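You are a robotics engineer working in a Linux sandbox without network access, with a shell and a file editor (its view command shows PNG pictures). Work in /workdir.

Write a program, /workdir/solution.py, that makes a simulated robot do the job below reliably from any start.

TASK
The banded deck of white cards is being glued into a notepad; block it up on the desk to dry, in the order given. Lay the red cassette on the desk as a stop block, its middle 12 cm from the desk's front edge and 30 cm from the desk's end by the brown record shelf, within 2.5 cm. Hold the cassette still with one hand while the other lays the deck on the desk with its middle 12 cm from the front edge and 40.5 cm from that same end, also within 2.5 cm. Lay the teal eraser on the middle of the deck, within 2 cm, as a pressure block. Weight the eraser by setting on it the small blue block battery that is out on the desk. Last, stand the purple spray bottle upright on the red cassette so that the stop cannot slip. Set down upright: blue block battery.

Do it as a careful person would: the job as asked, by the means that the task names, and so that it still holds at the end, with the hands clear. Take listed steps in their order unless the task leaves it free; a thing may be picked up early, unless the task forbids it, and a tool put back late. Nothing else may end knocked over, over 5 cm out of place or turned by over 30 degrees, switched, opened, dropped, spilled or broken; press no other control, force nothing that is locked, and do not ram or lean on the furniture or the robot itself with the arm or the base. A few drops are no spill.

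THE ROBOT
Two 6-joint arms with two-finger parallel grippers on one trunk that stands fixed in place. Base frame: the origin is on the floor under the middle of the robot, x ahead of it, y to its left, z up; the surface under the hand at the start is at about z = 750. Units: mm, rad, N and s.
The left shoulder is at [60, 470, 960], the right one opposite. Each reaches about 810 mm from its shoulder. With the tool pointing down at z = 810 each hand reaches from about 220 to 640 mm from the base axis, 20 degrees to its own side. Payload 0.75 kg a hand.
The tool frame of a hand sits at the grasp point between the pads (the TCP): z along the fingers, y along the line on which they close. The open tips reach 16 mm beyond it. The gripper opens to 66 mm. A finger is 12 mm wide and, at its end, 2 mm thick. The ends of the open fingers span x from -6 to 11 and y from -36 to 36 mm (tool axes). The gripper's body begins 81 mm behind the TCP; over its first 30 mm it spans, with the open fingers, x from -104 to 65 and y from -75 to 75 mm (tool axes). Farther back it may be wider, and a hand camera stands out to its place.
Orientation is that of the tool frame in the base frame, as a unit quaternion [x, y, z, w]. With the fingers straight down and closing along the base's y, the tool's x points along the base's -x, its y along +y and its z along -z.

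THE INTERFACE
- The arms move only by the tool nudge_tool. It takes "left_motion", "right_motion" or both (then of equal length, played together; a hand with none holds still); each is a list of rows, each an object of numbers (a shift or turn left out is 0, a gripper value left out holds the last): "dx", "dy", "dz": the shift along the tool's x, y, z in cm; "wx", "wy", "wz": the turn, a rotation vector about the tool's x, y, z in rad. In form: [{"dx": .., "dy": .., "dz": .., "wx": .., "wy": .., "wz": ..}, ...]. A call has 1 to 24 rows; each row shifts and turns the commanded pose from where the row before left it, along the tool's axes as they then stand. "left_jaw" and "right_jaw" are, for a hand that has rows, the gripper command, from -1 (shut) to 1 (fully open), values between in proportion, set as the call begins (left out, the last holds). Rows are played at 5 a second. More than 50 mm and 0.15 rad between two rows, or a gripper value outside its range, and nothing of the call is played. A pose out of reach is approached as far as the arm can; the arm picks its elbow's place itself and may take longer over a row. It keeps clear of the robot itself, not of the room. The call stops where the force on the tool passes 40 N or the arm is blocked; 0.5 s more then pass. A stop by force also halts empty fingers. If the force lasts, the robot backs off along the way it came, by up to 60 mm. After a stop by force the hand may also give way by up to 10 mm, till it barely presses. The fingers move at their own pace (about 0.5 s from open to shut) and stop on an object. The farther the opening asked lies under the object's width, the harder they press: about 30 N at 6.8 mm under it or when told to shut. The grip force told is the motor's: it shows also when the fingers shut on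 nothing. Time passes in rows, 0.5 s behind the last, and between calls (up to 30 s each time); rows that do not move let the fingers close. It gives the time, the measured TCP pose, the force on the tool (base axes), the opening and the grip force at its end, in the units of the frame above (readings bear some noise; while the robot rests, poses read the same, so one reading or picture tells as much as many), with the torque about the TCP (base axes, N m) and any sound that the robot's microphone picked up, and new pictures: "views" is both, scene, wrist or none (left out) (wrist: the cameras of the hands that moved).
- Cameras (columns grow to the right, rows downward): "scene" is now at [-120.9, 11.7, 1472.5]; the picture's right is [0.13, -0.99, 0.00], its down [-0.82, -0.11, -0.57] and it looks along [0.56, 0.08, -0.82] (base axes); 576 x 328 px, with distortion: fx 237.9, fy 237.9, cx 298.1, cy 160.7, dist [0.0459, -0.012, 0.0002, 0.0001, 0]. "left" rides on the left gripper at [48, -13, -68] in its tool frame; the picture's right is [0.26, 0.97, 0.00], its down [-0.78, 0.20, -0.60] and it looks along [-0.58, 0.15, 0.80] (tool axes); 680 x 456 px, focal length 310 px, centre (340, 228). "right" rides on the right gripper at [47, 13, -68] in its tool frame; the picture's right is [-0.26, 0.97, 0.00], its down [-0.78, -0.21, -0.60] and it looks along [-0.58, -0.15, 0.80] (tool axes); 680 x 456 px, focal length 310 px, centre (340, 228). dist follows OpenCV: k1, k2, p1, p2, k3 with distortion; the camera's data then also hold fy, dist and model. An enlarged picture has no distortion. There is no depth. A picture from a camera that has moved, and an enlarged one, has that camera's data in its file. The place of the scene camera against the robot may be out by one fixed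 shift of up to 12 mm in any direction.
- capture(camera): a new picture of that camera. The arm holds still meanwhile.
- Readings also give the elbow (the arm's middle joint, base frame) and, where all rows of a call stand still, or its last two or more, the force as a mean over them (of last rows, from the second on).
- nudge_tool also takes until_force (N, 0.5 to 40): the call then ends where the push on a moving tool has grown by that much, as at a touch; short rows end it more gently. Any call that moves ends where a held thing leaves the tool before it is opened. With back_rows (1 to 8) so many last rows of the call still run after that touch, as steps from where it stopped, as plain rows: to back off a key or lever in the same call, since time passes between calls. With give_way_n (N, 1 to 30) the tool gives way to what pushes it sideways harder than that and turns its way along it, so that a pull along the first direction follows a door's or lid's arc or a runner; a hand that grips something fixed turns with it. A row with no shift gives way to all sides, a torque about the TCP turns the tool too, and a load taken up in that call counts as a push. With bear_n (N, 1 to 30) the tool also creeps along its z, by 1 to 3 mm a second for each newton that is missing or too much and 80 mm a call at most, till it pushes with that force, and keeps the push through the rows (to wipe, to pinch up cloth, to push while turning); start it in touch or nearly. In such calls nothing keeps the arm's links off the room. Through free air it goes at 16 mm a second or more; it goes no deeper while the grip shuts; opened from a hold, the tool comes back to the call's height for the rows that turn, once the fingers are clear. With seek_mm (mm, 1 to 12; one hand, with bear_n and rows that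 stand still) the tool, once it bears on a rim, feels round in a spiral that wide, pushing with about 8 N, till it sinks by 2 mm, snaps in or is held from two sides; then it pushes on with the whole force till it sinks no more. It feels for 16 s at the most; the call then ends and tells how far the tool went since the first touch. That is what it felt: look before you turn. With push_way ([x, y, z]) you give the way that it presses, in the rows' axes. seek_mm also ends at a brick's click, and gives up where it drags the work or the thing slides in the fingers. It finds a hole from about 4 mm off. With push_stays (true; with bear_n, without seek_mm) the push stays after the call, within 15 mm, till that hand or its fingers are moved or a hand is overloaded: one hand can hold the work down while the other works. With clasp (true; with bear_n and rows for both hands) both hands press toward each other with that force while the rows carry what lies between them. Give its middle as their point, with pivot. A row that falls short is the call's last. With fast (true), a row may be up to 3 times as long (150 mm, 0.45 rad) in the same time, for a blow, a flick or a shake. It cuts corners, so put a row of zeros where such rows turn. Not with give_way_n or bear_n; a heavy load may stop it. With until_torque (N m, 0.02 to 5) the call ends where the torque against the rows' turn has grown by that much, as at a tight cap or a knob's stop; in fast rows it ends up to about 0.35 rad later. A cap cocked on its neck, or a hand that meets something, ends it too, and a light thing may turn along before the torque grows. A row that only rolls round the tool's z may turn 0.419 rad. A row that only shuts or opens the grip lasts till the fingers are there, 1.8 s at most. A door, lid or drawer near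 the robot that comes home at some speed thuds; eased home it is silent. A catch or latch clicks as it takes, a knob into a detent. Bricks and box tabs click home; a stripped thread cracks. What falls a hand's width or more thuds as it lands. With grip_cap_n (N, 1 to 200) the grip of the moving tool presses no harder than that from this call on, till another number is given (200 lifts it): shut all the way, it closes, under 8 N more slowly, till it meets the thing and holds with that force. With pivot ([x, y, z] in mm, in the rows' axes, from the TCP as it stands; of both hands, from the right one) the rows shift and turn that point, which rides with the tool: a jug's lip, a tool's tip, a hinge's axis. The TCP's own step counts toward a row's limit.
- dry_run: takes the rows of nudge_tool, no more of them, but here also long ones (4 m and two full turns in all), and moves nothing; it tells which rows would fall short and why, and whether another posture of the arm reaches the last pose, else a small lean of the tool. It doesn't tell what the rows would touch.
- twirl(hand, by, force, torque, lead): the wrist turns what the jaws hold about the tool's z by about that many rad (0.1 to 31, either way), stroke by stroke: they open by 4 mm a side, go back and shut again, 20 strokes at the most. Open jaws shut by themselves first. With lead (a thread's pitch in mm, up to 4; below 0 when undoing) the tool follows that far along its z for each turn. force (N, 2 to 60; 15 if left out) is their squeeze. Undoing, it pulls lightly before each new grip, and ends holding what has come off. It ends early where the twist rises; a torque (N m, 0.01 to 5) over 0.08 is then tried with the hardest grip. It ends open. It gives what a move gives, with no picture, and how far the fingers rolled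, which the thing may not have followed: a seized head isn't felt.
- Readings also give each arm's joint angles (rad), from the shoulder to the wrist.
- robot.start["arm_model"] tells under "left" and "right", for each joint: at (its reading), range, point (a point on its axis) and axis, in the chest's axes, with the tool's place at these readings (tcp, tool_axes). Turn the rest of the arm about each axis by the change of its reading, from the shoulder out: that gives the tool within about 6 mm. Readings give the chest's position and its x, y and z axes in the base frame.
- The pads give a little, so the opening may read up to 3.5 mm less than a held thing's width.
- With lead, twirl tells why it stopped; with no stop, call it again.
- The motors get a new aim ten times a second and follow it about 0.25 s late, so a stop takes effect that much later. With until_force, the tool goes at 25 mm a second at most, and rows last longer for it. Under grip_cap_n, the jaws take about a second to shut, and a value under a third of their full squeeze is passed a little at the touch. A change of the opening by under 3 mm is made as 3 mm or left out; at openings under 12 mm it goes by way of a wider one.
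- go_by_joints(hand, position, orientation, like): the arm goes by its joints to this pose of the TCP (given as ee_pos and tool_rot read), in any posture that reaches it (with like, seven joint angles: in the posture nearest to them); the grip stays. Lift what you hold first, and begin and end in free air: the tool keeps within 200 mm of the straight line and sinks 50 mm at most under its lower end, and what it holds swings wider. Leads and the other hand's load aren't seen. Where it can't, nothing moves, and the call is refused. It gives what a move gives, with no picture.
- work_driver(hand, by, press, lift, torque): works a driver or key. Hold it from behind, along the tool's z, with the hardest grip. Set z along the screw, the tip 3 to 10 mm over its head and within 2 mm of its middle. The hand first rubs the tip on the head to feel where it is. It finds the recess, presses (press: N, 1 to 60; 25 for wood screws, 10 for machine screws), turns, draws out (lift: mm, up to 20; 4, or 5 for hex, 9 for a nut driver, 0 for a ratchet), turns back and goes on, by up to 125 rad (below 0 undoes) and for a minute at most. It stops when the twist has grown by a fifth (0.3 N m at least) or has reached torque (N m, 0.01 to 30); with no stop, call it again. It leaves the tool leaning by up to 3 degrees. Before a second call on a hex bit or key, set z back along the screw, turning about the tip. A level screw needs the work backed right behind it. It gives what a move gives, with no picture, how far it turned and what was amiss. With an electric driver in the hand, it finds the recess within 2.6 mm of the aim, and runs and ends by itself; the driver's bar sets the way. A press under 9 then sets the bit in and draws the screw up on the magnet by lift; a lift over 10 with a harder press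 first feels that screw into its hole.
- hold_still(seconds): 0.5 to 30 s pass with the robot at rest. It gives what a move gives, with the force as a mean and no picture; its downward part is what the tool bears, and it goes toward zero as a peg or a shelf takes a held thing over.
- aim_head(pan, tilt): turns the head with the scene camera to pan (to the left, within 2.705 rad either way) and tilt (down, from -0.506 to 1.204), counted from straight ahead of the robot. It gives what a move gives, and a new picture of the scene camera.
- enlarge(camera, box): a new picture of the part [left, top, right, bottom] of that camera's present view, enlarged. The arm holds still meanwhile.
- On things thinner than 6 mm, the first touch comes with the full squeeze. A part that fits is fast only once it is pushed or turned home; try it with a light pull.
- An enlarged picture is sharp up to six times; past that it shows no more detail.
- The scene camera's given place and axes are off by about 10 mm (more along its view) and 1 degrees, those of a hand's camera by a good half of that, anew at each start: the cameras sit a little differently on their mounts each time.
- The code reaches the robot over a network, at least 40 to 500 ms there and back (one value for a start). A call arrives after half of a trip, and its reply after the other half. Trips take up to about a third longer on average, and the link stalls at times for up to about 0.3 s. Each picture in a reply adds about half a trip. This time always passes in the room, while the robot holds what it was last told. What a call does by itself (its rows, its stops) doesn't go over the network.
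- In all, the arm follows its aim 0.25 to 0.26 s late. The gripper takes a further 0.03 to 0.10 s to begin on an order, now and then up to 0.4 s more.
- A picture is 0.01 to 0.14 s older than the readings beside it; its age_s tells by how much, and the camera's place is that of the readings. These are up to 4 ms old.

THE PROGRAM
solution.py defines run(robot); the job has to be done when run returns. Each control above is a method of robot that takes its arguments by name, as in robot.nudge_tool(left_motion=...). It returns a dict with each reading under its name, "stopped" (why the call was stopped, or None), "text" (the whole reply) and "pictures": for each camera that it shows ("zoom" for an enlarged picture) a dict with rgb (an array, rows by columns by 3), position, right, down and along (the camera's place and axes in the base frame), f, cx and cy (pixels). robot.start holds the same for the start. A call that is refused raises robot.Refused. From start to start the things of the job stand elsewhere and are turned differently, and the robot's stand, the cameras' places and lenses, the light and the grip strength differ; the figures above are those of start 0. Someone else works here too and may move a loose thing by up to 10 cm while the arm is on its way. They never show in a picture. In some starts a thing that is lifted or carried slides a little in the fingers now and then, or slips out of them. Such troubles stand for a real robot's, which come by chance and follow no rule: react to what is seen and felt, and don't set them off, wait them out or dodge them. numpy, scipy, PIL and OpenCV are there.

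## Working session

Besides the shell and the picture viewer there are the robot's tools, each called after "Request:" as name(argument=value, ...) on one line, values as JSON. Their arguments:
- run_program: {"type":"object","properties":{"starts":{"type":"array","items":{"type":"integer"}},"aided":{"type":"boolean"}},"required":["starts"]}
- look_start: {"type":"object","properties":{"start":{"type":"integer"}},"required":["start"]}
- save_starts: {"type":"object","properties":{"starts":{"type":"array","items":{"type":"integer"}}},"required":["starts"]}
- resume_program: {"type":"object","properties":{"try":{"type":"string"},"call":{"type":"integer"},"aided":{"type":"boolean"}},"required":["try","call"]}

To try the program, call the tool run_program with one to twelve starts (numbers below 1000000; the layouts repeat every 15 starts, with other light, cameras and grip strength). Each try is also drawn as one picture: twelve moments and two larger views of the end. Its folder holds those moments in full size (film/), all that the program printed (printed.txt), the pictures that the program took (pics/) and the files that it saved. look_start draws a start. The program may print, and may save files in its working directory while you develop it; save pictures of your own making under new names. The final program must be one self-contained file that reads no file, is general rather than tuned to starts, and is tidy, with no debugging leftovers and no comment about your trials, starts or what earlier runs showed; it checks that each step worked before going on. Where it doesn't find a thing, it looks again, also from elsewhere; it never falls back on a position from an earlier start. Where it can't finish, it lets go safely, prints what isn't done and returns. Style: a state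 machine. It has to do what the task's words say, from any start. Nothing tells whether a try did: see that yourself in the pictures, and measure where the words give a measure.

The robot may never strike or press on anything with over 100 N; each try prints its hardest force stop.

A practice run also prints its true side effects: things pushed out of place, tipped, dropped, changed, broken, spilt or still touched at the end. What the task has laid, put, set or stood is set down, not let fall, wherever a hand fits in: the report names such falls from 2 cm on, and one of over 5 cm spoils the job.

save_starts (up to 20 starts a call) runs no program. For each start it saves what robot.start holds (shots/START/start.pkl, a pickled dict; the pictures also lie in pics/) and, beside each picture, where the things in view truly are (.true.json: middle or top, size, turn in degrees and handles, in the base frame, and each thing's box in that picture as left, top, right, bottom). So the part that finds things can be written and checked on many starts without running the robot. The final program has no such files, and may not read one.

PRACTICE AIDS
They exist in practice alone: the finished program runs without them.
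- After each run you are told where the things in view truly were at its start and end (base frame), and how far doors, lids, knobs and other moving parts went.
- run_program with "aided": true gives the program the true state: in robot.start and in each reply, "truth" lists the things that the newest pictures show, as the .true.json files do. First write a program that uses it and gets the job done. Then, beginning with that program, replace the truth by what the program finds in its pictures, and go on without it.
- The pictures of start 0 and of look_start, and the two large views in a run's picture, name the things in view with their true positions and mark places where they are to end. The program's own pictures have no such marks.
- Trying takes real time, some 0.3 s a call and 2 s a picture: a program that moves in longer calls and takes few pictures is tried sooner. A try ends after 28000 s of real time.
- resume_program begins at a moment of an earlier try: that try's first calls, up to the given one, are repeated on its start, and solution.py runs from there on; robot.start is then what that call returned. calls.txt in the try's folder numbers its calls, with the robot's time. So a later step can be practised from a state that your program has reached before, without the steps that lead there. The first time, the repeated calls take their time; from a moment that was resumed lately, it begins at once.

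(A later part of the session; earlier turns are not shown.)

```bash
cd /workdir && cat src/50_desk.py && cat src/70_job.py
```

```text
# ---------------------------------------------------------------- what is known of the desk

PLATFORM = Solid.spanning((-400, 176), (-700, 700), (0, 834))  # the robot's own stand
WORK_AREA = ((200, 700), (-400, 400))  # what the arms reach
FRONT_RIM = 4.0  # by which the lit top stops short of the front edge
FROM_FRONT = 120.0
FROM_END = {CASSETTE: 300.0, DECK: 405.0}
RESTS_ON = {ERASER: DECK, BATTERY: ERASER, BOTTLE: CASSETTE}
ALLOWED = {CASSETTE: (18, 18), DECK: (19, 19), ERASER: (15, 15), BATTERY: (17, 10), BOTTLE: (20, 18)}  # along, across
BERTH = {BATTERY: 3.0, BOTTLE: 5.0}  # more room for what tips easily
CLEAR = 0.65  # fit that leaves no room for a better one
SURE = 0.45  # fit from which a thing counts as found
LIKELY = 0.3  # fit that bears out what is expected anyway


class Desk:
    """The desk's corner, the things' last seen poses, and how far the job has got."""

    def __init__(self):
        self.front, self.end, self.level = None, None, DESK_HEIGHT
        self.poses = {}
        self.doubtful = set(THINGS)  # to be looked for before they are relied on
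        self.laid = ()

    def area(self):
        return WORK_AREA if self.front is None else ((self.front, self.front + 430), (self.end - 800, self.end))

    def around(self, thing):
        return tuple((middle - 130, middle + 130) for middle in self.middle(thing)[:2])

    def middle(self, thing):
        return (self.poses[thing] @ shift(z=thing.size[Z] / 2))[:3, 3]

    def solids(self, but=()):
        """What to keep clear of, the desk top first: the stand, the gear at the back and the things of the job."""
        back = self.area()[X][1]
        fixed = [Solid.spanning((0, 1500), (-1500, 1500), (0, self.level)), PLATFORM,
                 Solid.spanning((back - 30, 1500), (-1500, 1500), (0, self.level + 30)),
                 Solid.spanning((back + 70, 1500), (-1500, 1500), (0, self.level + 250))]
        return fixed + [replace(solid, radius=BERTH.get(thing, 0.0))
                        for thing in self.poses if thing not in but for solid in self.solids_of([thing])]

    def solids_of(self, things):
        return [solid for thing in things for solid in thing.solids(self.poses[thing])]

    # -- seeing

    def find_corner(self, views):
        """Finds the front edge and the left end, where the white top stops. Tells whether both are clear."""
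        views = [view.without([PLATFORM.corners().clip((0, -700, 700))] if view.gap is None else []) for view in views]
        x, y = np.meshgrid(np.arange(120.0, 640), np.arange(520.0, -300, -1), indexing="ij")
        white = colour_share(views, "white", np.dstack([x, y, np.full(x.shape, self.level)]))

        def rise(profile):
            """Where a profile turns white for good, and by how much. The shaded rim below the top doesn't count."""
            near = 20 + np.cumsum(0.5 - profile)[20:300].argmax()
            outside, inside = np.median(profile[max(near - 80, 0):near]), np.median(profile[near:near + 80])
            return near - 20 + np.cumsum(0.65 * inside - profile[near - 20:near + 40]).argmax(), inside - outside

        row, front_step = rise(np.percentile(white[:, 340:700], 60, axis=1))
        column, end_step = rise(np.percentile(white[row + 10:row + 230], 60, axis=0))
        self.front, self.end = x[row, 0] - FRONT_RIM, y[0, column]
        return min(front_step, end_step) > 0.4

    def find_level(self, views):
        """Takes the height of the top from the flat things that lie on it."""
        heights = []
        for thing in (CASSETTE, DECK):
            if thing in self.poses:
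                pose = self.poses[thing]
                clear = [view for view in views if thing.outline.support(pose[None], [view], 4.0)[0][0] > 0.4]
                if len(clear) > 2:
                    heights.append(thing.outline.fit(pose, clear, RESTING * [1, 1, 6, 1, 1, 1])[Z, 3])
        rise = np.mean(heights) - self.level if heights else 0.0
        self.level += rise
        self.poses = {thing: shift(z=rise) @ pose for thing, pose in self.poses.items()}

    def views_of(self, thing, views):
        """The views, less what the taller things hide."""
        tops = {some: max(solid.top() for solid in self.solids_of([some])) for some in self.poses}
        taller = self.solids_of(other for other in tops if tops[other] > tops.get(thing, np.inf) + 5)
        return [view.without(solid.corners() for solid in taller) for view in views]

    def could_rest(self, thing, pose):
        """Whether a thing in this pose is borne under its middle, and is not inside another."""
        points = apply(pose, thing.bulk)
        beneath = np.r_[points[:, :2].mean(0), points[:, Z].min() - 4]
        others = self.solids_of(other for other in self.poses if other is not thing and other not in self.doubtful
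                                and other.foot(self.poses[other]) < beneath[Z] + 8)
        borne = beneath[Z] < self.level or clearance(beneath[None], 0.0, others) < 1
        return borne and clearance(points + [0, 0, 4], 0.0, others) > -3

    def adopt(self, thing, fits, enough):
        """Takes the likeliest of some poses, if it fits well enough. Tells whether it does."""
        heading = self.poses[thing][:3, X] if thing in self.poses else np.zeros(3)

        def merit(fit):
            pose, quality = fit
            as_before = not is_lying(pose) and pose[:3, X] @ heading > 0
            return quality + 0.05 * pose[Z, Z] + 0.1 * as_before + 0.2 * self.could_rest(thing, pose)

        pose, quality = max(fits, key=merit)
        if quality >= enough:
            self.poses[thing] = pose
        return quality >= enough

    def search(self, thing, views, area=None, enough=SURE):
        """Looks for a thing that stands or lies on the desk or on a flat thing. Tells whether it is found."""
        floors = [(area or self.area(), self.level)]
        for base in RESTS_ON.values():
            if thing in RESTS_ON and base is not thing and base in self.poses and base not in self.doubtful:
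                x, y, z = (self.poses[base] @ shift(z=base.size[Z]))[:3, 3]
                floors.append((((x - 40, x + 40), (y - 55, y + 55)), z))
        views = self.views_of(thing, views)
        return self.adopt(thing, [fit for floor in floors for stance in (np.eye(4), *thing.stances)
                                  for fit in thing.find(views, *floor, stance)], enough)

    def trace(self, thing, views, enough):
        """Looks for a thing that has been shifted, but neither tipped nor turned round. Tells whether it is found."""
        level, stance = thing.foot(self.poses[thing]), thing.stance_of(self.poses[thing])
        fits = thing.find(self.views_of(thing, views), self.around(thing), level, stance, any_yaw=False)
        return self.adopt(thing, fits, enough)

    def refit(self, thing, views, freedom=RESTING):
        """Measures a thing where it was last seen, in views from close by. Returns the fit; 0 if it is not there."""
        views = self.views_of(thing, views)
        shown = thing.outline.support(self.poses[thing][None], views, 1.5)[1][0]
        pose = thing.outline.fit(self.poses[thing], views, freedom if shown > 0.6 else UNTOUCHED)
        support = thing.outline.support(pose[None], views, 1.5)[0][0]
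        if support < SURE:
            return 0.0
        self.poses[thing] = pose
        self.doubtful.discard(thing)
        return support

    def measure(self, thing, views, freedom=RESTING):
        """Measures a thing where it was last seen or, if it fits better, near there. Returns the fit, or 0."""
        self.doubtful.add(thing)
        support = self.refit(thing, views, freedom)
        if support < CLEAR and self.trace(thing, views, max(support + 0.05, SURE)):
            return self.refit(thing, views, freedom)
        return support

    def watch(self, view):
        """Compares a view from afar with what is known. Follows loose things that have been moved; about
        those that are laid or stacked it only raises a doubt."""
        for thing, pose in list(self.poses.items()):
            views = self.views_of(thing, [view])
            if thing.outline.support(pose[None], views, 1.5)[1][0] < 0.5:
                continue
            seen = thing.outline.fit(pose, views, RESTING)
            support = thing.outline.support(seen[None], views, 1.5)[0][0]
            moved = np.linalg.norm(seen[:3, 3] - pose[:3, 3]) > 12
            if thing in self.laid or thing.foot(pose) > self.level + 5:
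                if moved or support < LIKELY:
                    self.doubtful.add(thing)
                continue
            if moved and support >= SURE:
                self.poses[thing] = seen
            if support < CLEAR and not self.trace(thing, [view], max(support + 0.05, SURE)) and support < LIKELY:
                self.doubtful.add(thing)

    # -- where things are to go

    def mark(self, thing):
        """The pose in which the task wants a thing."""
        if thing in RESTS_ON:
            return upright(self.poses[RESTS_ON[thing]]) @ shift(z=RESTS_ON[thing].size[Z])
        return shift(self.front + FROM_FRONT, self.end - FROM_END[thing], self.level) @ turn(Z, math.pi / 2)

    def goals(self, thing):
        """The poses to aim for: the mark, either way round. The deck keeps a small gap to the cassette."""
        goal = self.mark(thing)
        if thing is DECK:
            goal[Y, 3] = np.clip(self.poses[CASSETTE][Y, 3] - 107, goal[Y, 3] - 14, goal[Y, 3])
        return np.array([goal, goal @ turn(Z, math.pi)])

    def misplacement(self, thing, goal):
        """How far a thing is from resting at a goal, as a share of what is allowed."""
        off = np.linalg.solve(goal, self.poses[thing])
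        rests = abs(off[Z, 3]) < 6 and off[Z, Z] > 0.99 and self.could_rest(thing, self.poses[thing])
        return np.linalg.norm(off[:2, 3] / ALLOWED[thing]) if rests else np.inf

    def in_place(self, thing):
        return thing in self.laid and thing not in self.doubtful and self.misplacement(thing, self.mark(thing)) < 1

    def lying_on(self, thing):
        """The things that rest on a thing, or on what rests on it."""
        pose = self.poses[thing]
        length, width, height = thing.size
        above = Solid.spanning((2 - length / 2, length / 2 - 2), (2 - width / 2, width / 2 - 2), (height, 300), pose)
        return [other for other, at in self.poses.items() if other is not thing and not is_lying(pose)
                and other.foot(at) > pose[Z, 3] + 5 and above.distance(apply(at, other.bulk)).min() < 0]

    def in_the_way(self, thing):
        """The things that lie on a thing or where it is to go, the uppermost first."""
        place = thing.solids(self.goals(thing)[0])[0]
        blocking = []
        for other, pose in self.poses.items():
            margin = 1 if {thing, other} == set(FROM_END) and other in self.laid else 12
            points = apply(pose, other.bulk)
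            beneath = points[:, Z].max() < place.corners()[:, Z].min() + 4
            if other is not thing and not beneath and place.distance(points).min() < margin:
                blocking += [other] + self.lying_on(other)
        return sorted(blocking + self.lying_on(thing), key=lambda other: -other.foot(self.poses[other]))

    def free_spots(self, thing, near, attitudes, keep_free=()):
        """Poses on the desk, clear of the other things and of the places that the job needs."""
        deepest = min(280, 325 - apply(attitudes, thing.bulk)[..., X].max())
        spots = block(self.front + np.arange(70, deepest, 20), self.end - np.arange(80, 660, 20), [self.level])
        needed = [solid for flat in FROM_END for solid in flat.solids(self.mark(flat))]
        columns = spots[:, None] + block([0], [0], np.arange(5, thing.size[Z], 50))
        room = clearance(columns, thing.size[X] / 2, [*self.solids(but=[thing])[1:], *needed, *keep_free], 120.0)
        cost = np.linalg.norm(spots[:, :2] - near[:2], axis=1) + 800 * crowding(room, 50 + thing.size[Z] / 4)
        best = spots[np.argsort(cost)[[0, 3, 9, 25]]]
        return (shift(*best.T)[:, None] @ attitudes).reshape(-1, 4, 4)
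# ---------------------------------------------------------------- the job

EIGHTHS = np.arange(8) * math.pi / 4


class State(Enum):
    SURVEY = auto()
    CHOOSE = auto()
    HOLD = auto()
    APPROACH = auto()
    DRAG = auto()
    GRASP = auto()
    CARRY = auto()
    SET_DOWN = auto()
    CHECK = auto()
    INSPECT = auto()
    RECOVER = auto()
    DONE = auto()


@dataclass
class Errand:
    """A thing to be moved: to its place or, if spots are given, aside."""
    thing: Thing
    spots: np.ndarray = None
    stuck: bool = False  # no plainer way to move it was found


class Job(Handler):
    """The state machine: each state does its step, checks it and names the next state.

    The things are laid in the order of THINGS, each by APPROACH, GRASP, CARRY, SET_DOWN and CHECK. The same states
    put aside a thing that is in the way, and stand up one that has fallen over.
    """

    PATIENCE = 10  # setbacks in a row that are put up with
    MOST_STATES = 400

    def __init__(self, robot):
        super().__init__(robot)
        self.surveyed = False
        self.errand, self.way = None, None
        self.mishaps = (Setback, robot.Refused, ValueError, IndexError, cv2.error)  # the last three: a useless picture

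    def run(self):
        actions = {State.SURVEY: self.survey, State.CHOOSE: self.choose, State.HOLD: self.hold,
                   State.APPROACH: self.approach, State.DRAG: self.drag, State.GRASP: self.grasp,
                   State.CARRY: self.carry, State.SET_DOWN: self.set_down, State.CHECK: self.check,
                   State.INSPECT: self.inspect, State.RECOVER: self.recover}
        state = State.SURVEY
        for _ in range(self.MOST_STATES):
            try:
                state = actions[state]()
            except self.mishaps as setback:
                print(f"{state.name}: {setback}")
                self.snags += 1
                state = State.RECOVER
            if state is State.DONE or self.snags > self.PATIENCE:
                break
        if state is State.DONE:
            print("done")
        else:
            self.give_up()

    def goals(self):
        return self.desk.goals(self.errand.thing) if self.errand.spots is None else self.errand.spots

    def misplaced(self, thing):
        return self.desk.misplacement(thing, self.goals()[0]) > 0.75

    def put_aside(self, thing, keep_free=()):
        """Takes up standing a thing on a free spot nearby."""
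        self.release_hold()
        near = self.random.normal(self.desk.middle(thing), 20)
        attitudes = turn(Z, yaw_of(self.desk.poses[thing]) + EIGHTHS)
        self.errand = Errand(thing, self.desk.free_spots(thing, near, attitudes, keep_free))
        return State.APPROACH

    def bring_in(self, thing):
        """Takes up moving a thing to where an arm reaches well. One that lies is laid askew to that arm, so that
        the hand can get at its top."""
        self.release_hold()
        desk, pose, spots = self.desk, self.desk.poses[thing], []
        for arm in self.arms:
            near = self.random.normal((420, 170 * arm.linkage.side), 25)
            yaws = EIGHTHS
            if is_lying(pose):
                yaws = np.array([1.5, 3.6]) * arm.linkage.side - math.atan2(pose[Y, Z], pose[X, Z])
            spots.append(desk.free_spots(thing, near, turn(Z, yaws) @ thing.stance_of(pose)))
        self.errand = Errand(thing, np.concatenate(spots), stuck=True)
        return State.APPROACH

    # -- the states

    def survey(self):
        """Calibrates the arms and cameras on what lies about, and finds the desk's corner and the things."""
        desk = self.desk = Desk()
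        unknown = [Solid.spanning((300, 700), (-400, 400), (0, DESK_HEIGHT + BOTTLE.size[Z] + 15))]
        for mounting in (self.head, *(arm.linkage for arm in self.arms)):
            mounting.error = 0 * mounting.error
        for arm in self.arms:
            arm.set_gap(OPENING)
            arm.travel(PARKING[arm.hand], self.solids(arm) + unknown)
        self.scene = self.robot.aim_head(pan=0.07 * (self.snags % 3), tilt=0.93)["pictures"]["scene"]
        views = [self.overview()]
        for thing in THINGS:
            desk.search(thing, views, enough=LIKELY)
        if BOTTLE not in desk.poses:
            raise Setback("the bottle is not to be seen")
        for arm in self.arms:
            targets = [((x, y * arm.linkage.side, DESK_HEIGHT), distance) for x, y, distance in (
                (560, 60, 330), (400, 150, 300), (270, 230, 260), (540, -60, 240), (360, 0, 200),
                (560, 0, 200), (300, 100, 190), (420, 250, 300), (500, 20, 400))]
            views += self.look_round(arm, targets, len(targets), margin=60)
            self.park(arm)
        views.append(self.overview())
        if min(calibrate(views).values()) < 20 or not desk.find_corner(views):
            raise Setback("the survey is not clear")
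        desk.poses = {}
        desk.doubtful = {thing for thing in THINGS if not (desk.search(thing, views[-1:]) or desk.search(thing, views))}
        desk.find_level(views)
        desk.find_corner(views)
        self.surveyed, self.snags = True, 0
        return State.CHOOSE

    def choose(self):
        """Takes up the first step that is not done, or what has to be cleared away for it."""
        desk = self.desk
        for index, thing in enumerate(THINGS):
            for needed in (BOTTLE, thing):
                if needed in desk.doubtful:
                    self.seek(needed)
            if not desk.in_place(thing):
                break
        else:
            return State.INSPECT
        desk.laid = THINGS[:index]
        blocking = desk.in_the_way(thing)
        if blocking or is_lying(desk.poses[thing]):
            return self.put_aside((blocking + [thing])[0])
        self.errand = Errand(thing)
        if thing is not DECK:
            self.release_hold()
        return State.HOLD if thing is DECK and self.holder is None else State.APPROACH

    def hold(self):
        """Holds the cassette still with the left hand, leaving the right one room to fetch and lay the deck."""
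        columns = [Solid.spanning((-45, 45), (-80, 80), (0, 260), upright(pose))
                   for pose in (self.desk.poses[DECK], self.desk.mark(DECK))]
        self.press_on(self.arms[0], CASSETTE, columns)
        return State.CHOOSE

    def approach(self):
        """Brings a hand over the thing. Where there is no way to move it, clears one."""
        thing, desk = self.errand.thing, self.desk
        pose, goals = desk.poses[thing], self.goals()
        way = self.way = self.plan(thing, goals)
        if way is not None:
            return State.GRASP if self.close_in(way.arm, thing, way.tool, way.grip.way_in[0]) else State.CHOOSE
        self.snags += 1
        for other in () if is_lying(pose) and not self.errand.stuck else desk.poses:
            way = None if other in (thing, *desk.laid) else self.plan(thing, goals, ignoring=[other])
            if way is not None:
                line = sweep(pose @ way.tool, goals[way.choice] @ way.tool, count=4)
                return self.put_aside(other, [solid for tool in line for solid in way.arm.solids(tool)])
        return State.DRAG if self.errand.stuck and thing in PRESSING else self.bring_in(thing)

    def drag(self):
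        """Slides a flat thing away from the robot's stand, where the fingers cannot get round it."""
        thing, desk = self.errand.thing, self.desk
        arm = min(self.arms, key=lambda arm: np.linalg.norm(arm.linkage.shoulder - desk.middle(thing)))
        if self.press_on(arm, thing):
            steps = shift(*block([35], np.arange(-30, 31, 10), [0]).T)
            room = clearance(apply(steps @ desk.poses[thing], thing.bulk), 0.0, desk.solids(but=[thing])[1:], 40.0)
            step = steps[np.argmax(room - 0.1 * np.abs(steps[:, Y, 3]))]
            arm.press_down(4, 12, slide=step[:3, 3])
            desk.poses[thing] = step @ desk.poses[thing]
            desk.doubtful.add(thing)
            self.release_hold()
        return State.CHOOSE

    def grasp(self):
        self.pick_up(self.way)
        return State.CARRY

    def carry(self):
        """Takes the thing a stage further, low over the desk, and looks at it and at where it is to go."""
        way, arm, desk = self.way, self.way.arm, self.desk
        sunk = way.height - way.thing.foot(arm.pose @ arm.load.within)
        goal = way.raised(self.goals()[way.choice]) @ np.linalg.inv(arm.load.within)
        distance, angle = np.linalg.norm((goal - arm.pose)[:2, 3]), np.linalg.norm(between(arm.pose, goal)[3:])
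        if sunk > 6:
            arm.glide(shift(z=sunk) @ arm.pose, pace=5)
        elif distance > 12 or angle > 0.15:
            arm.travel(goal, self.solids(arm), short=80.0 * (distance > 130))
        else:
            return State.SET_DOWN
        view = self.check_load(way)
        base = RESTS_ON.get(way.thing, CASSETTE if way.thing is DECK else None)
        near = np.linalg.norm((goal - arm.pose)[:2, 3]) < 100
        if self.errand.spots is None and base is not None and near and not desk.refit(base, [view]) and not self.holder:
            desk.watch(self.overview().without(s.corners() for s in way.thing.solids(arm.pose @ arm.load.within)))
            if base in desk.doubtful:
                raise Setback(f"the {base.name} is not where it was laid")
        return State.CARRY

    def set_down(self):
        self.lower_onto(self.way, self.goals()[self.way.choice])
        return State.CHECK

    def check(self):
        """Looks at where the thing has come to rest."""
        thing, arm, desk = self.way.thing, self.way.arm, self.desk
        arm.set_gap(OPENING)
        views = [self.overview() if thing is BOTTLE else arm.look()]
        arm.glide(vantage(arm, desk.poses[thing] @ self.way.tool, self.solids(arm)), pace=12)
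        views.append(arm.look())
        support = desk.measure(thing, views, RESTING * [1, 1, 3, 1, 1, 1]) or desk.measure(thing, views[1:])
        aside = self.errand.spots is not None
        if support < (CLEAR if thing is BATTERY else SURE) or not aside and self.misplaced(thing):
            self.seek(thing)
        if aside:
            return State.CHOOSE
        if self.misplaced(thing):
            raise Setback(f"the {thing.name} is not in its place")
        desk.laid, self.snags = desk.laid + (thing,), 0
        self.release_hold()
        return State.CHOOSE

    def inspect(self):
        """With the hands clear, checks that everything is still in its place."""
        self.park(*self.arms)
        self.watch()
        for thing in THINGS:
            if thing in self.desk.doubtful:
                self.seek(thing)
        self.park(*self.arms)
        return State.DONE if all(self.desk.in_place(thing) for thing in THINGS) else State.CHOOSE

    def recover(self):
        """Empties the hands, gets them out of the way and looks at the desk anew."""
        self.let_go()
        if not self.surveyed:
            return State.SURVEY
        self.watch()
        self.park(*self.arms)
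        self.watch()
        return State.CHOOSE

    def let_go(self):
        for arm in self.arms:
            if arm.load:
                self.put_back(self.way, hurry=self.snags % 2 == 0)
            if arm is not self.holder and arm.pose[Z, 3] < 1030:
                self.back_off(arm)
        self.release_hold()

    def give_up(self):
        try:
            self.let_go()
            self.park(*self.arms)
        except self.mishaps as setback:
            print(f"could not draw back: {setback}")
        print("not done:", ", ".join(thing.name for thing in THINGS if not self.desk.in_place(thing)))


def run(robot):
    Job(robot).run()
```

```bash
cd /workdir && cat src/60_handler.py
```

```text
# ---------------------------------------------------------------- handling

# From a grasp to where the hand's camera sees the whole thing, the best first.
VANTAGES = shift([35, 0, 60, -35, 45, 0], 0, [-85, -85, -60, -80, -52, -56])

# Two fingertips, spread apart, on top of a flat thing.
PRESSING = {thing: Grip(tools_at([(x, 0, thing.size[Z]) for x in (-24, 0, 24)], 0, range(0, 360, 30),
                                 range(-40, 41, 10)), 0, 30, straight_in(30)) for thing in (CASSETTE, DECK)}


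@dataclass
class Plan:
    """Which hand takes a thing, how, and where it puts it."""
    thing: Thing
    arm: Arm
    grip: Grip
    tool: np.ndarray  # the tool's pose in the thing's frame
    choice: int  # among the goals
    height: float  # at which the thing is carried

    def raised(self, pose):
        return shift(z=self.height - self.thing.foot(pose)) @ pose


def vantage_costs(arm, grasps, solids):
    """How awkward each vantage near each grasp is; infinite where it cannot be had."""
    q, spare = arm.angles(grasps[..., None, :, :] @ VANTAGES)
    room = clearance(*arm.balls(q, OPENING), solids)
    cost = crowding(spare, 0.08) + crowding(room, 20) + 0.12 * np.arange(len(VANTAGES))
    return np.where((spare > 0) & (room > 4), cost, np.inf)


def vantage(arm, grasp, solids):
    """A pose near a grasp from which to look at the thing."""
    return grasp @ VANTAGES[vantage_costs(arm, grasp, solids).argmin()]


def grasp_costs(arm, thing, pose, grip, stops, solids):
    """How awkward each of a grip's tool poses is with the thing in this pose; infinite where it cannot be had."""
    grasps, foot = pose @ grip.tools, thing.foot(pose)
    tools = grasps @ stops[:, None]
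    q, spare = arm.angles(tools)
    hand = arm.balls(q, grip.opening)
    tips = apply(tools, block([TIP[X]], (-grip.opening / 2 - 2, grip.opening / 2 + 2), [TIP[Z] - 3]))
    room = np.min([clearance(*hand, [solid for solid in solids if solid.top() >= foot + 14]),
                   clearance(*hand, [solid for solid in solids if solid.top() < foot + 14]) + 12,
                   clearance(*arm.balls(q), thing.solids(pose)) + 5,
                   2 * clearance(tips, 0.0, [solid for solid in solids if solid.top() > foot + 4])], 0)
    cost = 3 * (1 + grasps[:, Z, Z]) + 4 * crowding(room, 35).max(0) + crowding(spare, 0.35).max(0)
    cost += 1.5 * crowding(q[..., 2] - JOINT_RANGE[0, 2], 0.45).max(0)  # a straight arm reads its friction as force
    cost += vantage_costs(arm, grasps, solids + thing.solids(pose)).min(-1)
    return np.where((spare.min(0) > 0) & (room.min(0) > 4), cost, np.inf)


class Handler:
    """Looks, picks up, sets down and holds, with either hand."""

    def __init__(self, robot):
        self.robot = robot
        self.arms = [Arm(robot, hand) for hand in HANDS]
        self.head, self.scene = Head(), robot.start["pictures"]["scene"]
        self.desk = Desk()
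        self.random = np.random.default_rng(0)
        self.holder = None  # the arm that holds a thing down
        self.snags = 0  # setbacks since a step last worked

    def other(self, arm):
        return self.arms[arm is self.arms[0]]

    def free_arms(self):
        return [arm for arm in self.arms if arm is not self.holder]

    def solids(self, arm):
        return self.desk.solids() + self.other(arm).solids()

    def park(self, *arms):
        """Takes hands up and out of the head's view, the higher one first."""
        for arm in sorted(arms, key=lambda arm: -arm.pose[Z, 3]):
            if arm is not self.holder and np.linalg.norm((arm.pose - PARKING[arm.hand])[:3, 3]) > 60:
                arm.travel(PARKING[arm.hand], self.solids(arm), 45)

    def jitter(self, costs):
        """Costs with some chance in them after a setback, so that a retry goes another way."""
        return costs + self.random.uniform(0, 0.6 * self.snags, np.shape(costs))

    # -- looking

    def overview(self):
        """An enlarged picture of the work area from the head, with the arms masked out."""
        points = np.r_[block(*WORK_AREA, [DESK_HEIGHT]), [(560, 250, DESK_HEIGHT + 230)]]
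        local = apply(np.linalg.inv(camera_pose_in(self.scene)), points)
        pixels = local[:, :2] / local[:, 2:] * self.scene["f"] + (self.scene["cx"], self.scene["cy"])
        size = np.array(self.scene["rgb"].shape[1::-1])
        half = size / 2 * min((np.ptp(pixels, axis=0) / size).max(), 0.9)
        middle = np.clip((pixels.min(0) + pixels.max(0)) / 2, half, size - half)
        box = np.r_[middle - half, middle + half].round().astype(int).tolist()
        picture = self.robot.enlarge(camera="scene", box=box)["pictures"]["zoom"]
        view = View(picture, self.head, camera_pose_in(picture))
        return view.without(solid.corners() for arm in self.arms for solid in arm.solids())

    def watch(self):
        """Checks from the head whether anything has been moved. Returns the view."""
        view = self.overview()
        self.desk.watch(view)
        return view

    def look_at(self, arm, target, distance, unlike=(), margin=40, along=(0, 0, 0)):
        """Views (one, or none) of a spot from a free place, in a posture unlike the given ones or else a near one,
        and as far as may be along a direction."""
        count = 600
        tools = pointing(*(self.random.uniform(-limit, limit, count) for limit in (math.pi, 0.7, 0.45)))
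        cameras = tools @ arm.linkage.mount()
        distances = distance * self.random.uniform(0.8, 1.2, (count, 1))
        tools[:, :3, 3] = target - cameras[:, :3, 3] - cameras[:, :3, Z] * distances
        q, spare = arm.angles(tools)
        solids = self.solids(arm)
        good = (spare > 0.1) & (cameras[:, Z, Z] < -0.62) & (clearance(*arm.balls(q, arm.gap), solids) > margin)
        changes = np.linalg.norm((q - np.array([arm.q, *unlike])[:, None]) * [3, 3, 3, 1, 2, 0.7], axis=-1)
        merit = np.minimum(changes.min(0), 2.5) - 0.1 * changes[0] if len(unlike) else -changes[0]
        for index in [i for i in np.argsort(-merit - 10 * cameras[:, :3, Z] @ along) if good[i]][:5]:
            path = arm.route(arm.pose, tools[index], solids, margin=margin)
            if path is not None:
                arm.follow(path, 22)
                return [arm.look()]
        return []

    def look_round(self, arm, targets, count, margin=40):
        """So many views from unlike postures, going through the targets (a spot and a distance each) in turn."""
        views = []
        for spot, distance in itertools.islice(itertools.cycle(targets), 2 * count):
            if len(views) < count:
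                views += self.look_at(arm, spot, distance, [view.reading for view in views], margin)
        return views

    def look_closely(self, thing):
        """Looks from several sides at where a thing is thought to be. Tells whether it is found there or near.

        One that has fallen over is also looked at from both its ends, to tell which way it lies.
        """
        desk, distance = self.desk, 190 + thing.size[Z] / 2
        for arm in sorted(self.free_arms(), key=lambda arm: np.linalg.norm(arm.linkage.shoulder - desk.middle(thing))):
            self.park(self.other(arm))
            views = self.look_round(arm, [(desk.middle(thing), distance)], 3)
            if views and (desk.search(thing, views, desk.around(thing)) or desk.refit(thing, views)):
                if is_lying(desk.poses[thing]):
                    for way in np.outer((1, -1), desk.poses[thing][:3, Z]):
                        views += self.look_at(arm, desk.middle(thing), distance, along=way)
                    desk.search(thing, views, desk.around(thing))
                if thing is BATTERY and is_lying(desk.poses[thing]):
                    desk.poses[thing] = right_end_up(desk.poses[thing], views)
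                return True
        return False

    def look_all_over(self, arm, thing):
        desk = self.desk
        self.park(self.other(arm))
        targets = [((desk.front + x, desk.end - 360 + arm.linkage.side * y, desk.level), 330)
                   for x, y in ((120, 180), (250, 20), (250, 180))]
        views = self.look_round(arm, targets, len(targets))
        return bool(views) and desk.search(thing, views) and self.look_closely(thing)

    def seek(self, thing):
        """Looks for a thing where it is thought to be, then where the head sees it, then all over the desk.

        The bottle is tall enough to be struck, so the head looks for it before a hand comes near.
        """
        desk = self.desk
        if thing is BOTTLE or thing not in desk.poses or not self.look_closely(thing):
            self.park(*self.arms)
            desk.search(thing, [self.overview()])
            if not (thing in desk.poses and self.look_closely(thing)
                    or any(self.look_all_over(arm, thing) for arm in self.free_arms())):
                raise Setback(f"the {thing.name} is not to be seen")
        desk.doubtful.discard(thing)

    def close_in(self, arm, thing, tool, hover):
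        """Brings a hand to just short of a pose on a thing. Tells whether the thing was still about where it was."""
        desk, before = self.desk, self.desk.poses[thing]

        def stayed():
            step = between(before, desk.poses[thing])
            return np.linalg.norm(step[:3]) < 18 and np.linalg.norm(step[3:]) < 0.3

        self.park(self.other(arm))
        if arm.pose[Z, 3] < before[Z, 3] + thing.size[Z] + 40:
            self.park(arm)
        arm.set_gap(OPENING)
        lookout = vantage(arm, before @ tool, self.solids(arm))
        arm.travel(lookout, self.solids(arm))
        overview, views = self.watch(), [arm.look()]
        if not desk.measure(thing, views + [overview] * (thing is BOTTLE)) or not stayed():
            return False
        arm.glide(desk.poses[thing] @ tool @ hover, pace=12)
        if thing is BOTTLE:
            self.watch()
        else:
            views.append(arm.look())
            if desk.refit(thing, views[1:]):
                desk.refit(thing, views)
            else:
                arm.glide(lookout, pace=12)
                if not desk.measure(thing, [arm.look()]) or not stayed():
                    return False
                arm.glide(desk.poses[thing] @ tool @ hover, pace=12)
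        return stayed()

    # -- picking up and setting down

    def plan(self, thing, goals, ignoring=()):
        """The least awkward way to take a thing to one of the goals, or None."""
        pose, options = self.desk.poses[thing], []
        solids = self.desk.solids(but=(thing, *ignoring)) + (self.holder.solids() if self.holder else [])
        highest = max(thing.foot(pose), thing.foot(goals[0]))
        height = max(self.desk.level + 20, highest + 12 + thing.size[Z] / 25)
        for arm, grip in itertools.product(self.free_arms(), thing.grips):
            pick = grip.cost + grasp_costs(arm, thing, pose, grip, grip.way_in, solids)
            for choice, goal in enumerate(goals if pick.min() < np.inf else ()):
                costs = pick + grasp_costs(arm, thing, goal, grip, np.array([grip.way_in[0], np.eye(4)]), solids)
                costs = self.jitter(costs) + 0.1 * np.linalg.norm(between(pose, goal)[3:])
                costs += np.linalg.norm((goal - pose)[:2, 3]) / 300
                options += [(cost, Plan(thing, arm, grip, tool, choice, height))
                            for cost, tool in zip(costs, grip.tools) if cost < np.inf]
        for _, plan in sorted(options, key=lambda option: option[0])[:25]:
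            start, goal = (plan.raised(end) @ plan.tool for end in (pose, goals[plan.choice]))
            arm, around = plan.arm, solids + thing.solids(pose)
            if (arm.route(start, goal, solids, Load(thing, np.linalg.inv(plan.tool))) is not None
                    and arm.route(PARKING[arm.hand], vantage(arm, pose @ plan.tool, around), around) is not None):
                return plan
        return None

    def pick_up(self, plan):
        """Closes the fingers on the thing, and checks by their gap that they have it."""
        arm, grip, pose = plan.arm, plan.grip, self.desk.poses[plan.thing]
        if grip.opening < OPENING:
            arm.set_gap(grip.opening)
        for stop in grip.way_in[1:]:
            arm.settle(pose @ plan.tool @ stop, 2.3)
        arm.set_gap(0)
        if not -5 < arm.gap - grip.width < 6:
            raise Setback(f"missed the {plan.thing.name}")
        within = np.linalg.inv(plan.tool)
        within[[X, Z], 3] = np.linalg.solve(arm.pose, pose)[[X, Z], 3]
        arm.load = Load(plan.thing, within)
        del self.desk.poses[plan.thing]

    def check_load(self, plan):
        """Sees that the thing is still held, and how far it has slid. Returns the hand's view, less the thing."""
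        arm, load, outline = plan.arm, plan.arm.load, plan.thing.outline
        view = arm.look()
        if arm.gap < plan.grip.width - 6:
            raise Setback(f"the {load.thing.name} slipped out")
        views = [self.overview() if load.thing is BOTTLE else view]
        pose = outline.fit(arm.pose @ load.within, views, GRIPPED)
        if outline.support(pose[None], views, 1.0)[0][0] > LIKELY:
            load.within = np.linalg.solve(arm.pose, pose)
        return view.without(solid.corners() for solid in load.thing.solids(arm.pose @ load.within))

    def lower_onto(self, plan, goal):
        """Lowers the thing till it rests, lets go and draws the fingers out."""
        arm = plan.arm
        tool = goal @ np.linalg.inv(arm.load.within)
        arm.settle(shift(z=7) @ tool)
        arm.glide(shift(z=2) @ tool, pace=3)
        arm.press_down(2, 6)
        arm.nudge(arm.shifts((0, 0, 2.5), 1))  # eases the push, or the hand would sink as it opens
        self.release(plan, plan.thing.foot(goal))

    def release(self, plan, level):
        arm, thing = plan.arm, plan.thing
        pose = arm.pose @ arm.load.within
        pose = pose if is_lying(pose) else upright(pose)
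        self.desk.poses[thing] = shift(z=level - thing.foot(pose)) @ pose
        self.desk.doubtful.add(thing)
        arm.load = None
        arm.set_gap(plan.grip.opening)
        arm.glide(arm.pose @ plan.grip.way_in[0], pace=5)

    def put_back(self, plan, hurry):
        """Gets rid of a load, if it is still held: on the bare desk nearby or, in a hurry, on what lies beneath."""
        arm, thing, desk = plan.arm, plan.thing, self.desk
        arm.nudge([{}] * 3)
        if arm.gap < plan.grip.width - 6:
            return self.release(plan, desk.level)
        pose = arm.pose @ arm.load.within
        lowered = shift(z=np.linspace(0, desk.level - thing.foot(pose), 40)) @ pose
        blocked = clearance(apply(lowered, thing.bulk), 0.0, desk.solids()[1:]) < (0 if hurry else 5)
        rest = lowered[blocked.argmax() if blocked.any() else -1]
        if blocked.any() and not hurry:
            rest = desk.free_spots(thing, pose[:3, 3], thing.stance_of(pose))[0]
            arm.travel(plan.raised(rest) @ np.linalg.inv(arm.load.within), self.solids(arm))
        self.lower_onto(plan, rest)

    def back_off(self, arm):
        """Opens an empty hand and draws it back from where it is, as far as the arm allows."""
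        arm.set_gap(arm.gap + 24)
        for goal in (arm.pose @ shift(z=-50), shift(z=50) @ arm.pose, arm.pose @ shift(z=-25)):
            if arm.angles(goal)[1] > -0.1:
                return arm.glide(goal, pace=12)

    # -- holding

    def press_on(self, arm, thing, keep_free=()):
        """Holds a flat thing down with two fingertips, the hand clear of the given solids. Tells whether it does."""
        desk, pose, grip = self.desk, self.desk.poses[thing], PRESSING[thing]
        hands = arm.balls(arm.angles(pose @ grip.tools)[0], grip.opening)
        costs = grasp_costs(arm, thing, pose, grip, grip.way_in, desk.solids(but=[thing]))
        costs += 7 * crowding(clearance(*hands, keep_free), 60)
        if costs.min() == np.inf:
            raise Setback(f"no way to hold the {thing.name}")
        place = grip.tools[self.jitter(costs).argmin()]
        if not self.close_in(arm, thing, place, grip.way_in[0]):
            return False
        tool = desk.poses[thing] @ place
        self.holder = arm
        arm.set_gap(grip.opening)
        arm.settle(shift(z=10) @ tool, 2.5)
        arm.glide(shift(z=3) @ tool, pace=3)
        desk.refit(thing, [arm.press_down(4, 8, stay=True)])
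        if abs(arm.pose[Z, 3] - tool[Z, 3]) > 7:
            raise Setback(f"the fingertips are not on the {thing.name}")
        return True

    def release_hold(self):
        arm, self.holder = self.holder, None
        if arm is not None:
            arm.glide(shift(z=16) @ arm.pose, shift(z=16) @ arm.pose @ shift(z=-50), pace=6)
            arm.set_gap(OPENING)
```

```bash
cd /workdir && cat dev/scen_drop.py && cat dev/rec.py && cat dev/load.py && ls runs | tail -30
```

```text
# ======== development scenario: lets a thing fall tilted
_rng = np.random.default_rng(int(time.time() * 1000) % 100000)
_todo = {t: _rng.integers(0, 3) for t in _DROPS}
_carry = Job.carry
def _dropping(s):
    th, arm = s.way.thing, s.way.arm
    state = _carry(s)
    if th in _todo and s.errand.spots is None:
        _todo[th] -= 1
        if _todo[th] < 0 or state is State.SET_DOWN:
            del _todo[th]
            for k in range(40):
                a = _rng.uniform(0, 6.28); foot = (arm.pose @ arm.load.within)[:3, 3]
                tilt = twist(np.r_[0, 0, 0, _TILT * np.cos(a), _TILT * np.sin(a), 0])
                goal = shift(*foot) @ shift(z=6) @ tilt @ shift(*-foot) @ arm.pose
                if arm.angles(goal)[1] > 0.05 and clearance(*arm.balls(arm.angles(goal)[0], 50), s.solids(arm)) > 5: break
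            arm.glide(goal); _log('SAID HOOK drops', th.name, _p(arm.pose @ arm.load.within))
            arm.nudge([{}] * 3, **{arm.hand + '_jaw': 1.0})
            if th is not BOTTLE: arm.glide(shift(z=25) @ arm.pose)
            else: arm.glide(arm.pose @ shift(z=-45))
            arm.set_gap(0)
            raise Setback('hook')
    return state
Job.carry = _dropping


# ======== development recorder
import pickle, time, traceback, sys
np.set_printoptions(suppress=True, linewidth=220)
_LOG = open('dbg.txt', 'w'); _TRUTH = {}; _T = [0.0]; _VIEWS = []; _CALLS = [0]
_NAMES = {'cassette':'cassette','banded card deck':'deck','eraser':'eraser','block battery':'battery','desk cleaner bottle':'bottle'}
def _log(*a): print('%6.1f #%d' % (_T[0], _CALLS[0]), *a, file=_LOG, flush=True)
def _p(P): return '(%.1f %.1f %.1f y%.1f t%.1f)' % (*P[:3, 3], np.degrees(yaw_of(P)), np.degrees(np.arccos(min(1, abs(P[2, 2])))))
def _d(a, b): return (between(a, b) * [1, 1, 1, 57.3, 57.3, 57.3]).round(1)
def _true(thing):
    t = _TRUTH.get(thing.name)
    if not t: return ''
    c = np.array(t['centre'], float); y = np.radians(t['yaw'])
    if thing is BOTTLE: c[:2] += 9.5 * np.array([np.cos(y), np.sin(y)])
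    return 'true(%.1f %.1f %.0f y%.0f t%.0f)' % (c[0], c[1], t['foot_top_z'][0], t['yaw'], t['tilt'])
class _Robot:
    def __init__(s, r): s.r = r; s.start = r.start; s.Refused = r.Refused
    def __getattr__(s, name):
        def call(**kw):
            out = getattr(s.r, name)(**kw); _CALLS[0] += 1
            _T[0] = out.get('t', _T[0])
            for t in out.get('truth', []) or []:
                if t['name'] in _NAMES and 'centre' in t and (t['name'] != 'cassette' or t['centre'][0] < _FRONT[0] + 370 and t['size'][1] < 65):
                    o = _TRUTH.get(_NAMES[t['name']])
                    if o and not _HELD(_NAMES[t['name']]) and np.linalg.norm(np.subtract(o['centre'], t['centre'])) > 8: _log('TRULY MOVED', t['name'], o['centre'], o['yaw'], '->', t['centre'], t['yaw'], t['tilt'])
                    _TRUTH[_NAMES[t['name']]] = t
                if t['name'] == 'desk front': _FRONT[:] = [t['top'][0] - 150, t['top'][1] + 1050]
            if out.get('stopped'): _log('STOPPED', out['stopped'])
            if 'Sound' in out['text'] or 'sound' in out['text']: _log('SOUND', [l for l in out['text'].split('\n') if 'ound' in l])
            _LAST[0] = out
            if 't' in out: _NUDGES.append((name, kw, {k: v for k, v in out.items() if k not in ('pictures', 'text', 'truth')}))
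            return out
        return call
_NUDGES = []; _FRONT = [195, 0]; _LAST = [None]
def _wrap(cls, name, after=None, before=None):
    f = cls.__dict__[name]; static = isinstance(f, staticmethod); f = f.__func__ if static else f
    def g(*a, **k):
        if before: before(*a, **k)
        out = f(*a, **k)
        if after: after(out, *a, **k)
        return out
    setattr(cls, name, staticmethod(g) if static else g)
def _force(s): return _LAST[0].get(s.hand + '_ft_force')
_wrap(Arm, 'glide', lambda o, s, *st, **k: _log('  glide', s.hand, _p(st[-1]), 'err', (s.pose[:3, 3] - st[-1][:3, 3]).round(1), _d(st[-1], s.pose)[3:], 'dq', ((s.q - s.linkage.motor_angles(st[-1])) * 1000).round(0), 'F', _force(s), 'gap', s.gap))
_wrap(Arm, 'travel', lambda o, s, g, *a, **k: _log('  travel', s.hand, _p(g), 'err', (s.pose[:3, 3] - g[:3, 3]).round(1), 'q', s.q.round(2), 'gap', s.gap))
_wrap(Arm, 'press_down', lambda o, s, *a, **k: _log('  pressed', s.hand, _p(s.pose), 'F', _force(s), 'gap', s.gap))
_wrap(Arm, 'set_gap', lambda o, s, g: _log('  gap', s.hand, g, s.gap, _p(s.pose)))
def _keep(v, tag):
    v.index = len(_VIEWS)
    _VIEWS.append(dict(rgb=cv2.imencode('.png', v.rgb)[1], f=v.focal, c=v.centre, who=tag, reading=v.reading, gap=v.gap, t=_T[0], truth=dict(_TRUTH)))
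    _log('  view', v.index, tag)
_wrap(Arm, 'look', lambda v, s, *a, **k: _keep(v, s.hand))
_wrap(Handler, 'overview', lambda v, s, *a: _keep(v, 'zoom'))
def _fitlog(what):
    def after(o, s, thing, views, *a, **k):
        P = s.poses.get(thing)
        sup = thing.outline.support(P[None], s.views_of(thing, views), 1.5) if P is not None else ([0], [0])
        _log(what, thing.name, [v.index for v in views], bool(o), _p(P) if P is not None else None, _true(thing), 'sup %.2f shown %.2f' % (sup[0][0], sup[1][0]))
        if P is not None: _FITS.append((what, thing.name, [v.index for v in views], P, bool(o)))
    return after
_FITS = []
_wrap(Desk, 'refit', _fitlog('refit')); _wrap(Desk, 'search', _fitlog('search')); _wrap(Desk, 'trace', _fitlog('trace'))
_wrap(Thing, 'find', lambda o, s, v, *a, **k: (lambda b: b[1] > 0.25 and _log('    find', s.name, _p(b[0]), '%.2f' % b[1]))(max(o, key=lambda f: f[1])))
_wrap(Desk, 'find_corner', lambda o, s, v: _log('corner', o, s.front, s.end, '%.1f' % s.level, 'true', _FRONT))
_wrap(Handler, 'plan', lambda o, s, thing, goals, **k: _log('PLAN', thing.name, o.arm.hand, _p(s.desk.poses[thing] @ o.tool), '->', _p(goals[o.choice] @ o.tool), 'grip', thing.grips.index(o.grip), k or '') if o else _log('NOPLAN', thing.name))
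def _loadlog(o, s, plan):
    arm = plan.arm; P = arm.pose @ arm.load.within; th = arm.load.thing
    _log('load', th.name, _d(np.linalg.inv(plan.tool), arm.load.within), _p(P), _true(th), 'gap', arm.gap)
    _FITS.append(('load', th.name, [o.index, o.index + 1] if th is BOTTLE else [o.index], P, True))
_wrap(Handler, 'check_load', _loadlog)
for _c, _ns in ((Handler, ('seek', 'put_back')), (Job, ('hold', 'drag', 'approach', 'grasp', 'set_down', 'check', 'inspect', 'recover', 'bring_in', 'put_aside', 'give_up'))):
    for _n in _ns: _wrap(_c, _n, before=(lambda n: lambda s, *a, **k: _log(n.upper(), *[x.name for x in a if isinstance(x, Thing)]))(_n))
_wrap(Desk, 'watch', lambda o, s, v: _log('watch', v.index, ' '.join('%s %.2f/%.2f' % (t.name[:4], *[x[0] for x in t.outline.support(t.outline.fit(P, s.views_of(t, [v]), RESTING)[None], s.views_of(t, [v]), 1.5)]) for t, P in s.poses.items()), 'DOUBT' if s.doubtful else '', *[t.name for t in s.doubtful]))
_print = print
def print(*a, **k):
    if 'file' not in k: _log('SAID', *a)
    _print(*a, **k)
_cal = calibrate
def calibrate(views):
    t = time.process_time(); o = _cal(views)
    _log('calibrated', len(views), list(o.values()), '%.1fs' % (time.process_time() - t))
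    for m in o: _log('   ', np.where(m.ERROR_SPREAD < 1, m.error * 57.3, m.error).round(1))
    return o
_JOB = []
def _HELD(n): return any(a.load and a.load.thing.name == n for j in _JOB for a in j.arms)
def run(robot):
    job = Job(_Robot(robot)); _JOB.append(job)
    try: job.run()
    except Exception:
        _log(traceback.format_exc()); print(traceback.format_exc()[-900:])
    for th in THINGS: _log('END', th.name, _p(job.desk.poses[th]) if th in job.desk.poses else None, _true(th))
    start = {k: v for k, v in robot.start.items()}
    pickle.dump(dict(nudges=_NUDGES, views=_VIEWS, fits=_FITS, start=start, errors=dict(left=job.arms[0].linkage.error, right=job.arms[1].linkage.error, zoom=job.head.error), desk=(job.desk.front, job.desk.end, job.desk.level)), open('log.pkl', 'wb'))
    print('t', _T[0], 'calls', _CALLS[0], 'views', len(_VIEWS), 'cpu %.0f' % time.process_time())
_reu = right_end_up
def right_end_up(pose, views):
    o = _reu(pose, views); _log('SAID right end', [v.index for v in views], 'flipped' if o is not pose else 'kept', o[:3, 2].round(2), [round(float(unit(v.position - o[:3, 3]) @ o[:3, 2]), 2) for v in views]); _FITS.append(('end', 'battery', [v.index for v in views], o, True)); return o
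import sys,glob,pickle,time; sys.path.insert(0,'/workdir/dev')
exec(compile(''.join(open(f).read() for f in sorted(glob.glob('/workdir/src/*.py'))),'/workdir/dev/_all.py','exec'))
open('/workdir/dev/_all.py','w').write(''.join(open(f).read() for f in sorted(glob.glob('/workdir/src/*.py'))))
np.set_printoptions(suppress=True,linewidth=200)
def old_views(s):
    L=pickle.load(open(f'/workdir/runs/004_start{s}/log.pkl','rb')); K={h:Linkage(h,L[0][1]) for h in HANDS}; K['zoom']=Head(); V=[]
    for tag,r in L:
        if tag.startswith('v ') or tag in('start','zoom'):
            for c,p in r['pictures'].items():
                if c=='scene': continue
                v=View(p,K[c],camera_pose_in(p)) if c=='zoom' else View(p,K[c],joints_in(r,c),66.)
                v.c=c; v.tag=tag; v.truth=r.get('truth'); V.append(v)
    return K,V,L
def calibrated(s):
    K,V,L=old_views(s); ref=pickle.load(open(f'/workdir/dev/ref{s}.pkl','rb'))
    for c in K: K[c].error=ref[c]
    for v in V: v.update()
    T={}
    for tag,r in L[:4]:
        for t in r.get('truth',[]):
            if 'centre' in t and (t['name'] not in T or t['centre'][0]<T[t['name']]['centre'][0]): T[t['name']]=t
    return K,V,T
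def tpose(t): return shift(*t['centre'][:2],750)@turn(Z,np.radians(t['yaw']))
def grid(ims,n,size=None):
    size=size or ims[0].shape[1::-1]
    ims=[cv2.resize(i,size,interpolation=cv2.INTER_AREA) for i in ims]
    while len(ims)%n: ims.append(ims[0]*0)
    return np.vstack([np.hstack(ims[i:i+n]) for i in range(0,len(ims),n)])
NAMES={'cassette':'cassette','deck':'banded card deck','eraser':'eraser','battery':'block battery','bottle':'desk cleaner bottle'}
def overlay(v,th,P,size=400,found=True):
    _,spot,pl,out=th.outline.contour(P[None],v); px=v.project(pl)
    c=(px.min(0)+px.max(0))/2; k=size/(np.ptp(px,axis=0).max()*1.3+10)
    M=np.array([[k,0,size/2-k*c[0]],[0,k,size/2-k*c[1]]])
    im=cv2.warpAffine(np.clip(v.balanced*210,0,255).astype(np.uint8),M,(size,size),flags=cv2.INTER_CUBIC)
    for p in px: cv2.circle(im,tuple(np.round(((p-c)*k+size/2)*8).astype(int)),10,(0,255,0),-1,cv2.LINE_AA,3)
    if found:
        pl,out,off,sc=th.outline.edges(P,v,3)
        for p in v.project(pl+out*off[:,None]): cv2.circle(im,tuple(np.round(((p-c)*k+size/2)*8).astype(int)),8,(255,0,255),-1,cv2.LINE_AA,3)
    return im
def run_log(path):
    L=pickle.load(open((glob.glob(f'/workdir/runs/{path}/log.pkl') or glob.glob(f'/workdir/runs/{path}*/log.pkl'))[0],'rb')); K={h:Linkage(h,L['start']) for h in HANDS}; K['zoom']=Head()
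    for c in K: K[c].error=L['errors'][c]
    class Lazy(dict):
        def __missing__(s,i):
            d=L['views'][i]; v=View(dict(rgb=cv2.imdecode(d['rgb'],1),f=d['f'],cx=d['c'][0]+.5,cy=d['c'][1]+.5),K[d['who']],d['reading'],d['gap']); v.index=i; v.who=d['who']; v.truth=d['truth']; s[i]=v; return v
    return L,K,Lazy()
BY={t.name:t for t in THINGS}
def full(v,th=None,P=None,size=(510,342)):
    im=np.clip(v.balanced*210,0,255).astype(np.uint8).copy(); im[v.hidden>0]//=2
    if P is not None:
        _,spot,pl,out=th.outline.contour(P[None],v)
        for p in v.project(pl): cv2.circle(im,tuple(np.round(np.clip(p,-1e4,1e4)*8).astype(int)),14,(0,255,0),-1,cv2.LINE_AA,3)
        pl,out,off,sc=th.outline.edges(P,v,3)
        for p in v.project(pl+out*off[:,None]): cv2.circle(im,tuple(np.round(p*8).astype(int)),10,(255,0,255),-1,cv2.LINE_AA,3)
    cv2.putText(im,str(v.index),(5,25),0,.8,(255,255,0),2)
    return cv2.resize(im,size,interpolation=cv2.INTER_AREA)
012_start54
012_start55
012_start56
012_start59
013_start59
014_start30
014_start31
014_start37
014_start38
014_start40
014_start42
015_start31
015_start33
015_start35
015_start39
015_start41
015_start44
016_start44
016_start46
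016_start47
016_start50
016_start52
016_start57
017_start45
017_start58
017_start66
018_start60
018_start63
018_start64
018_start68
```

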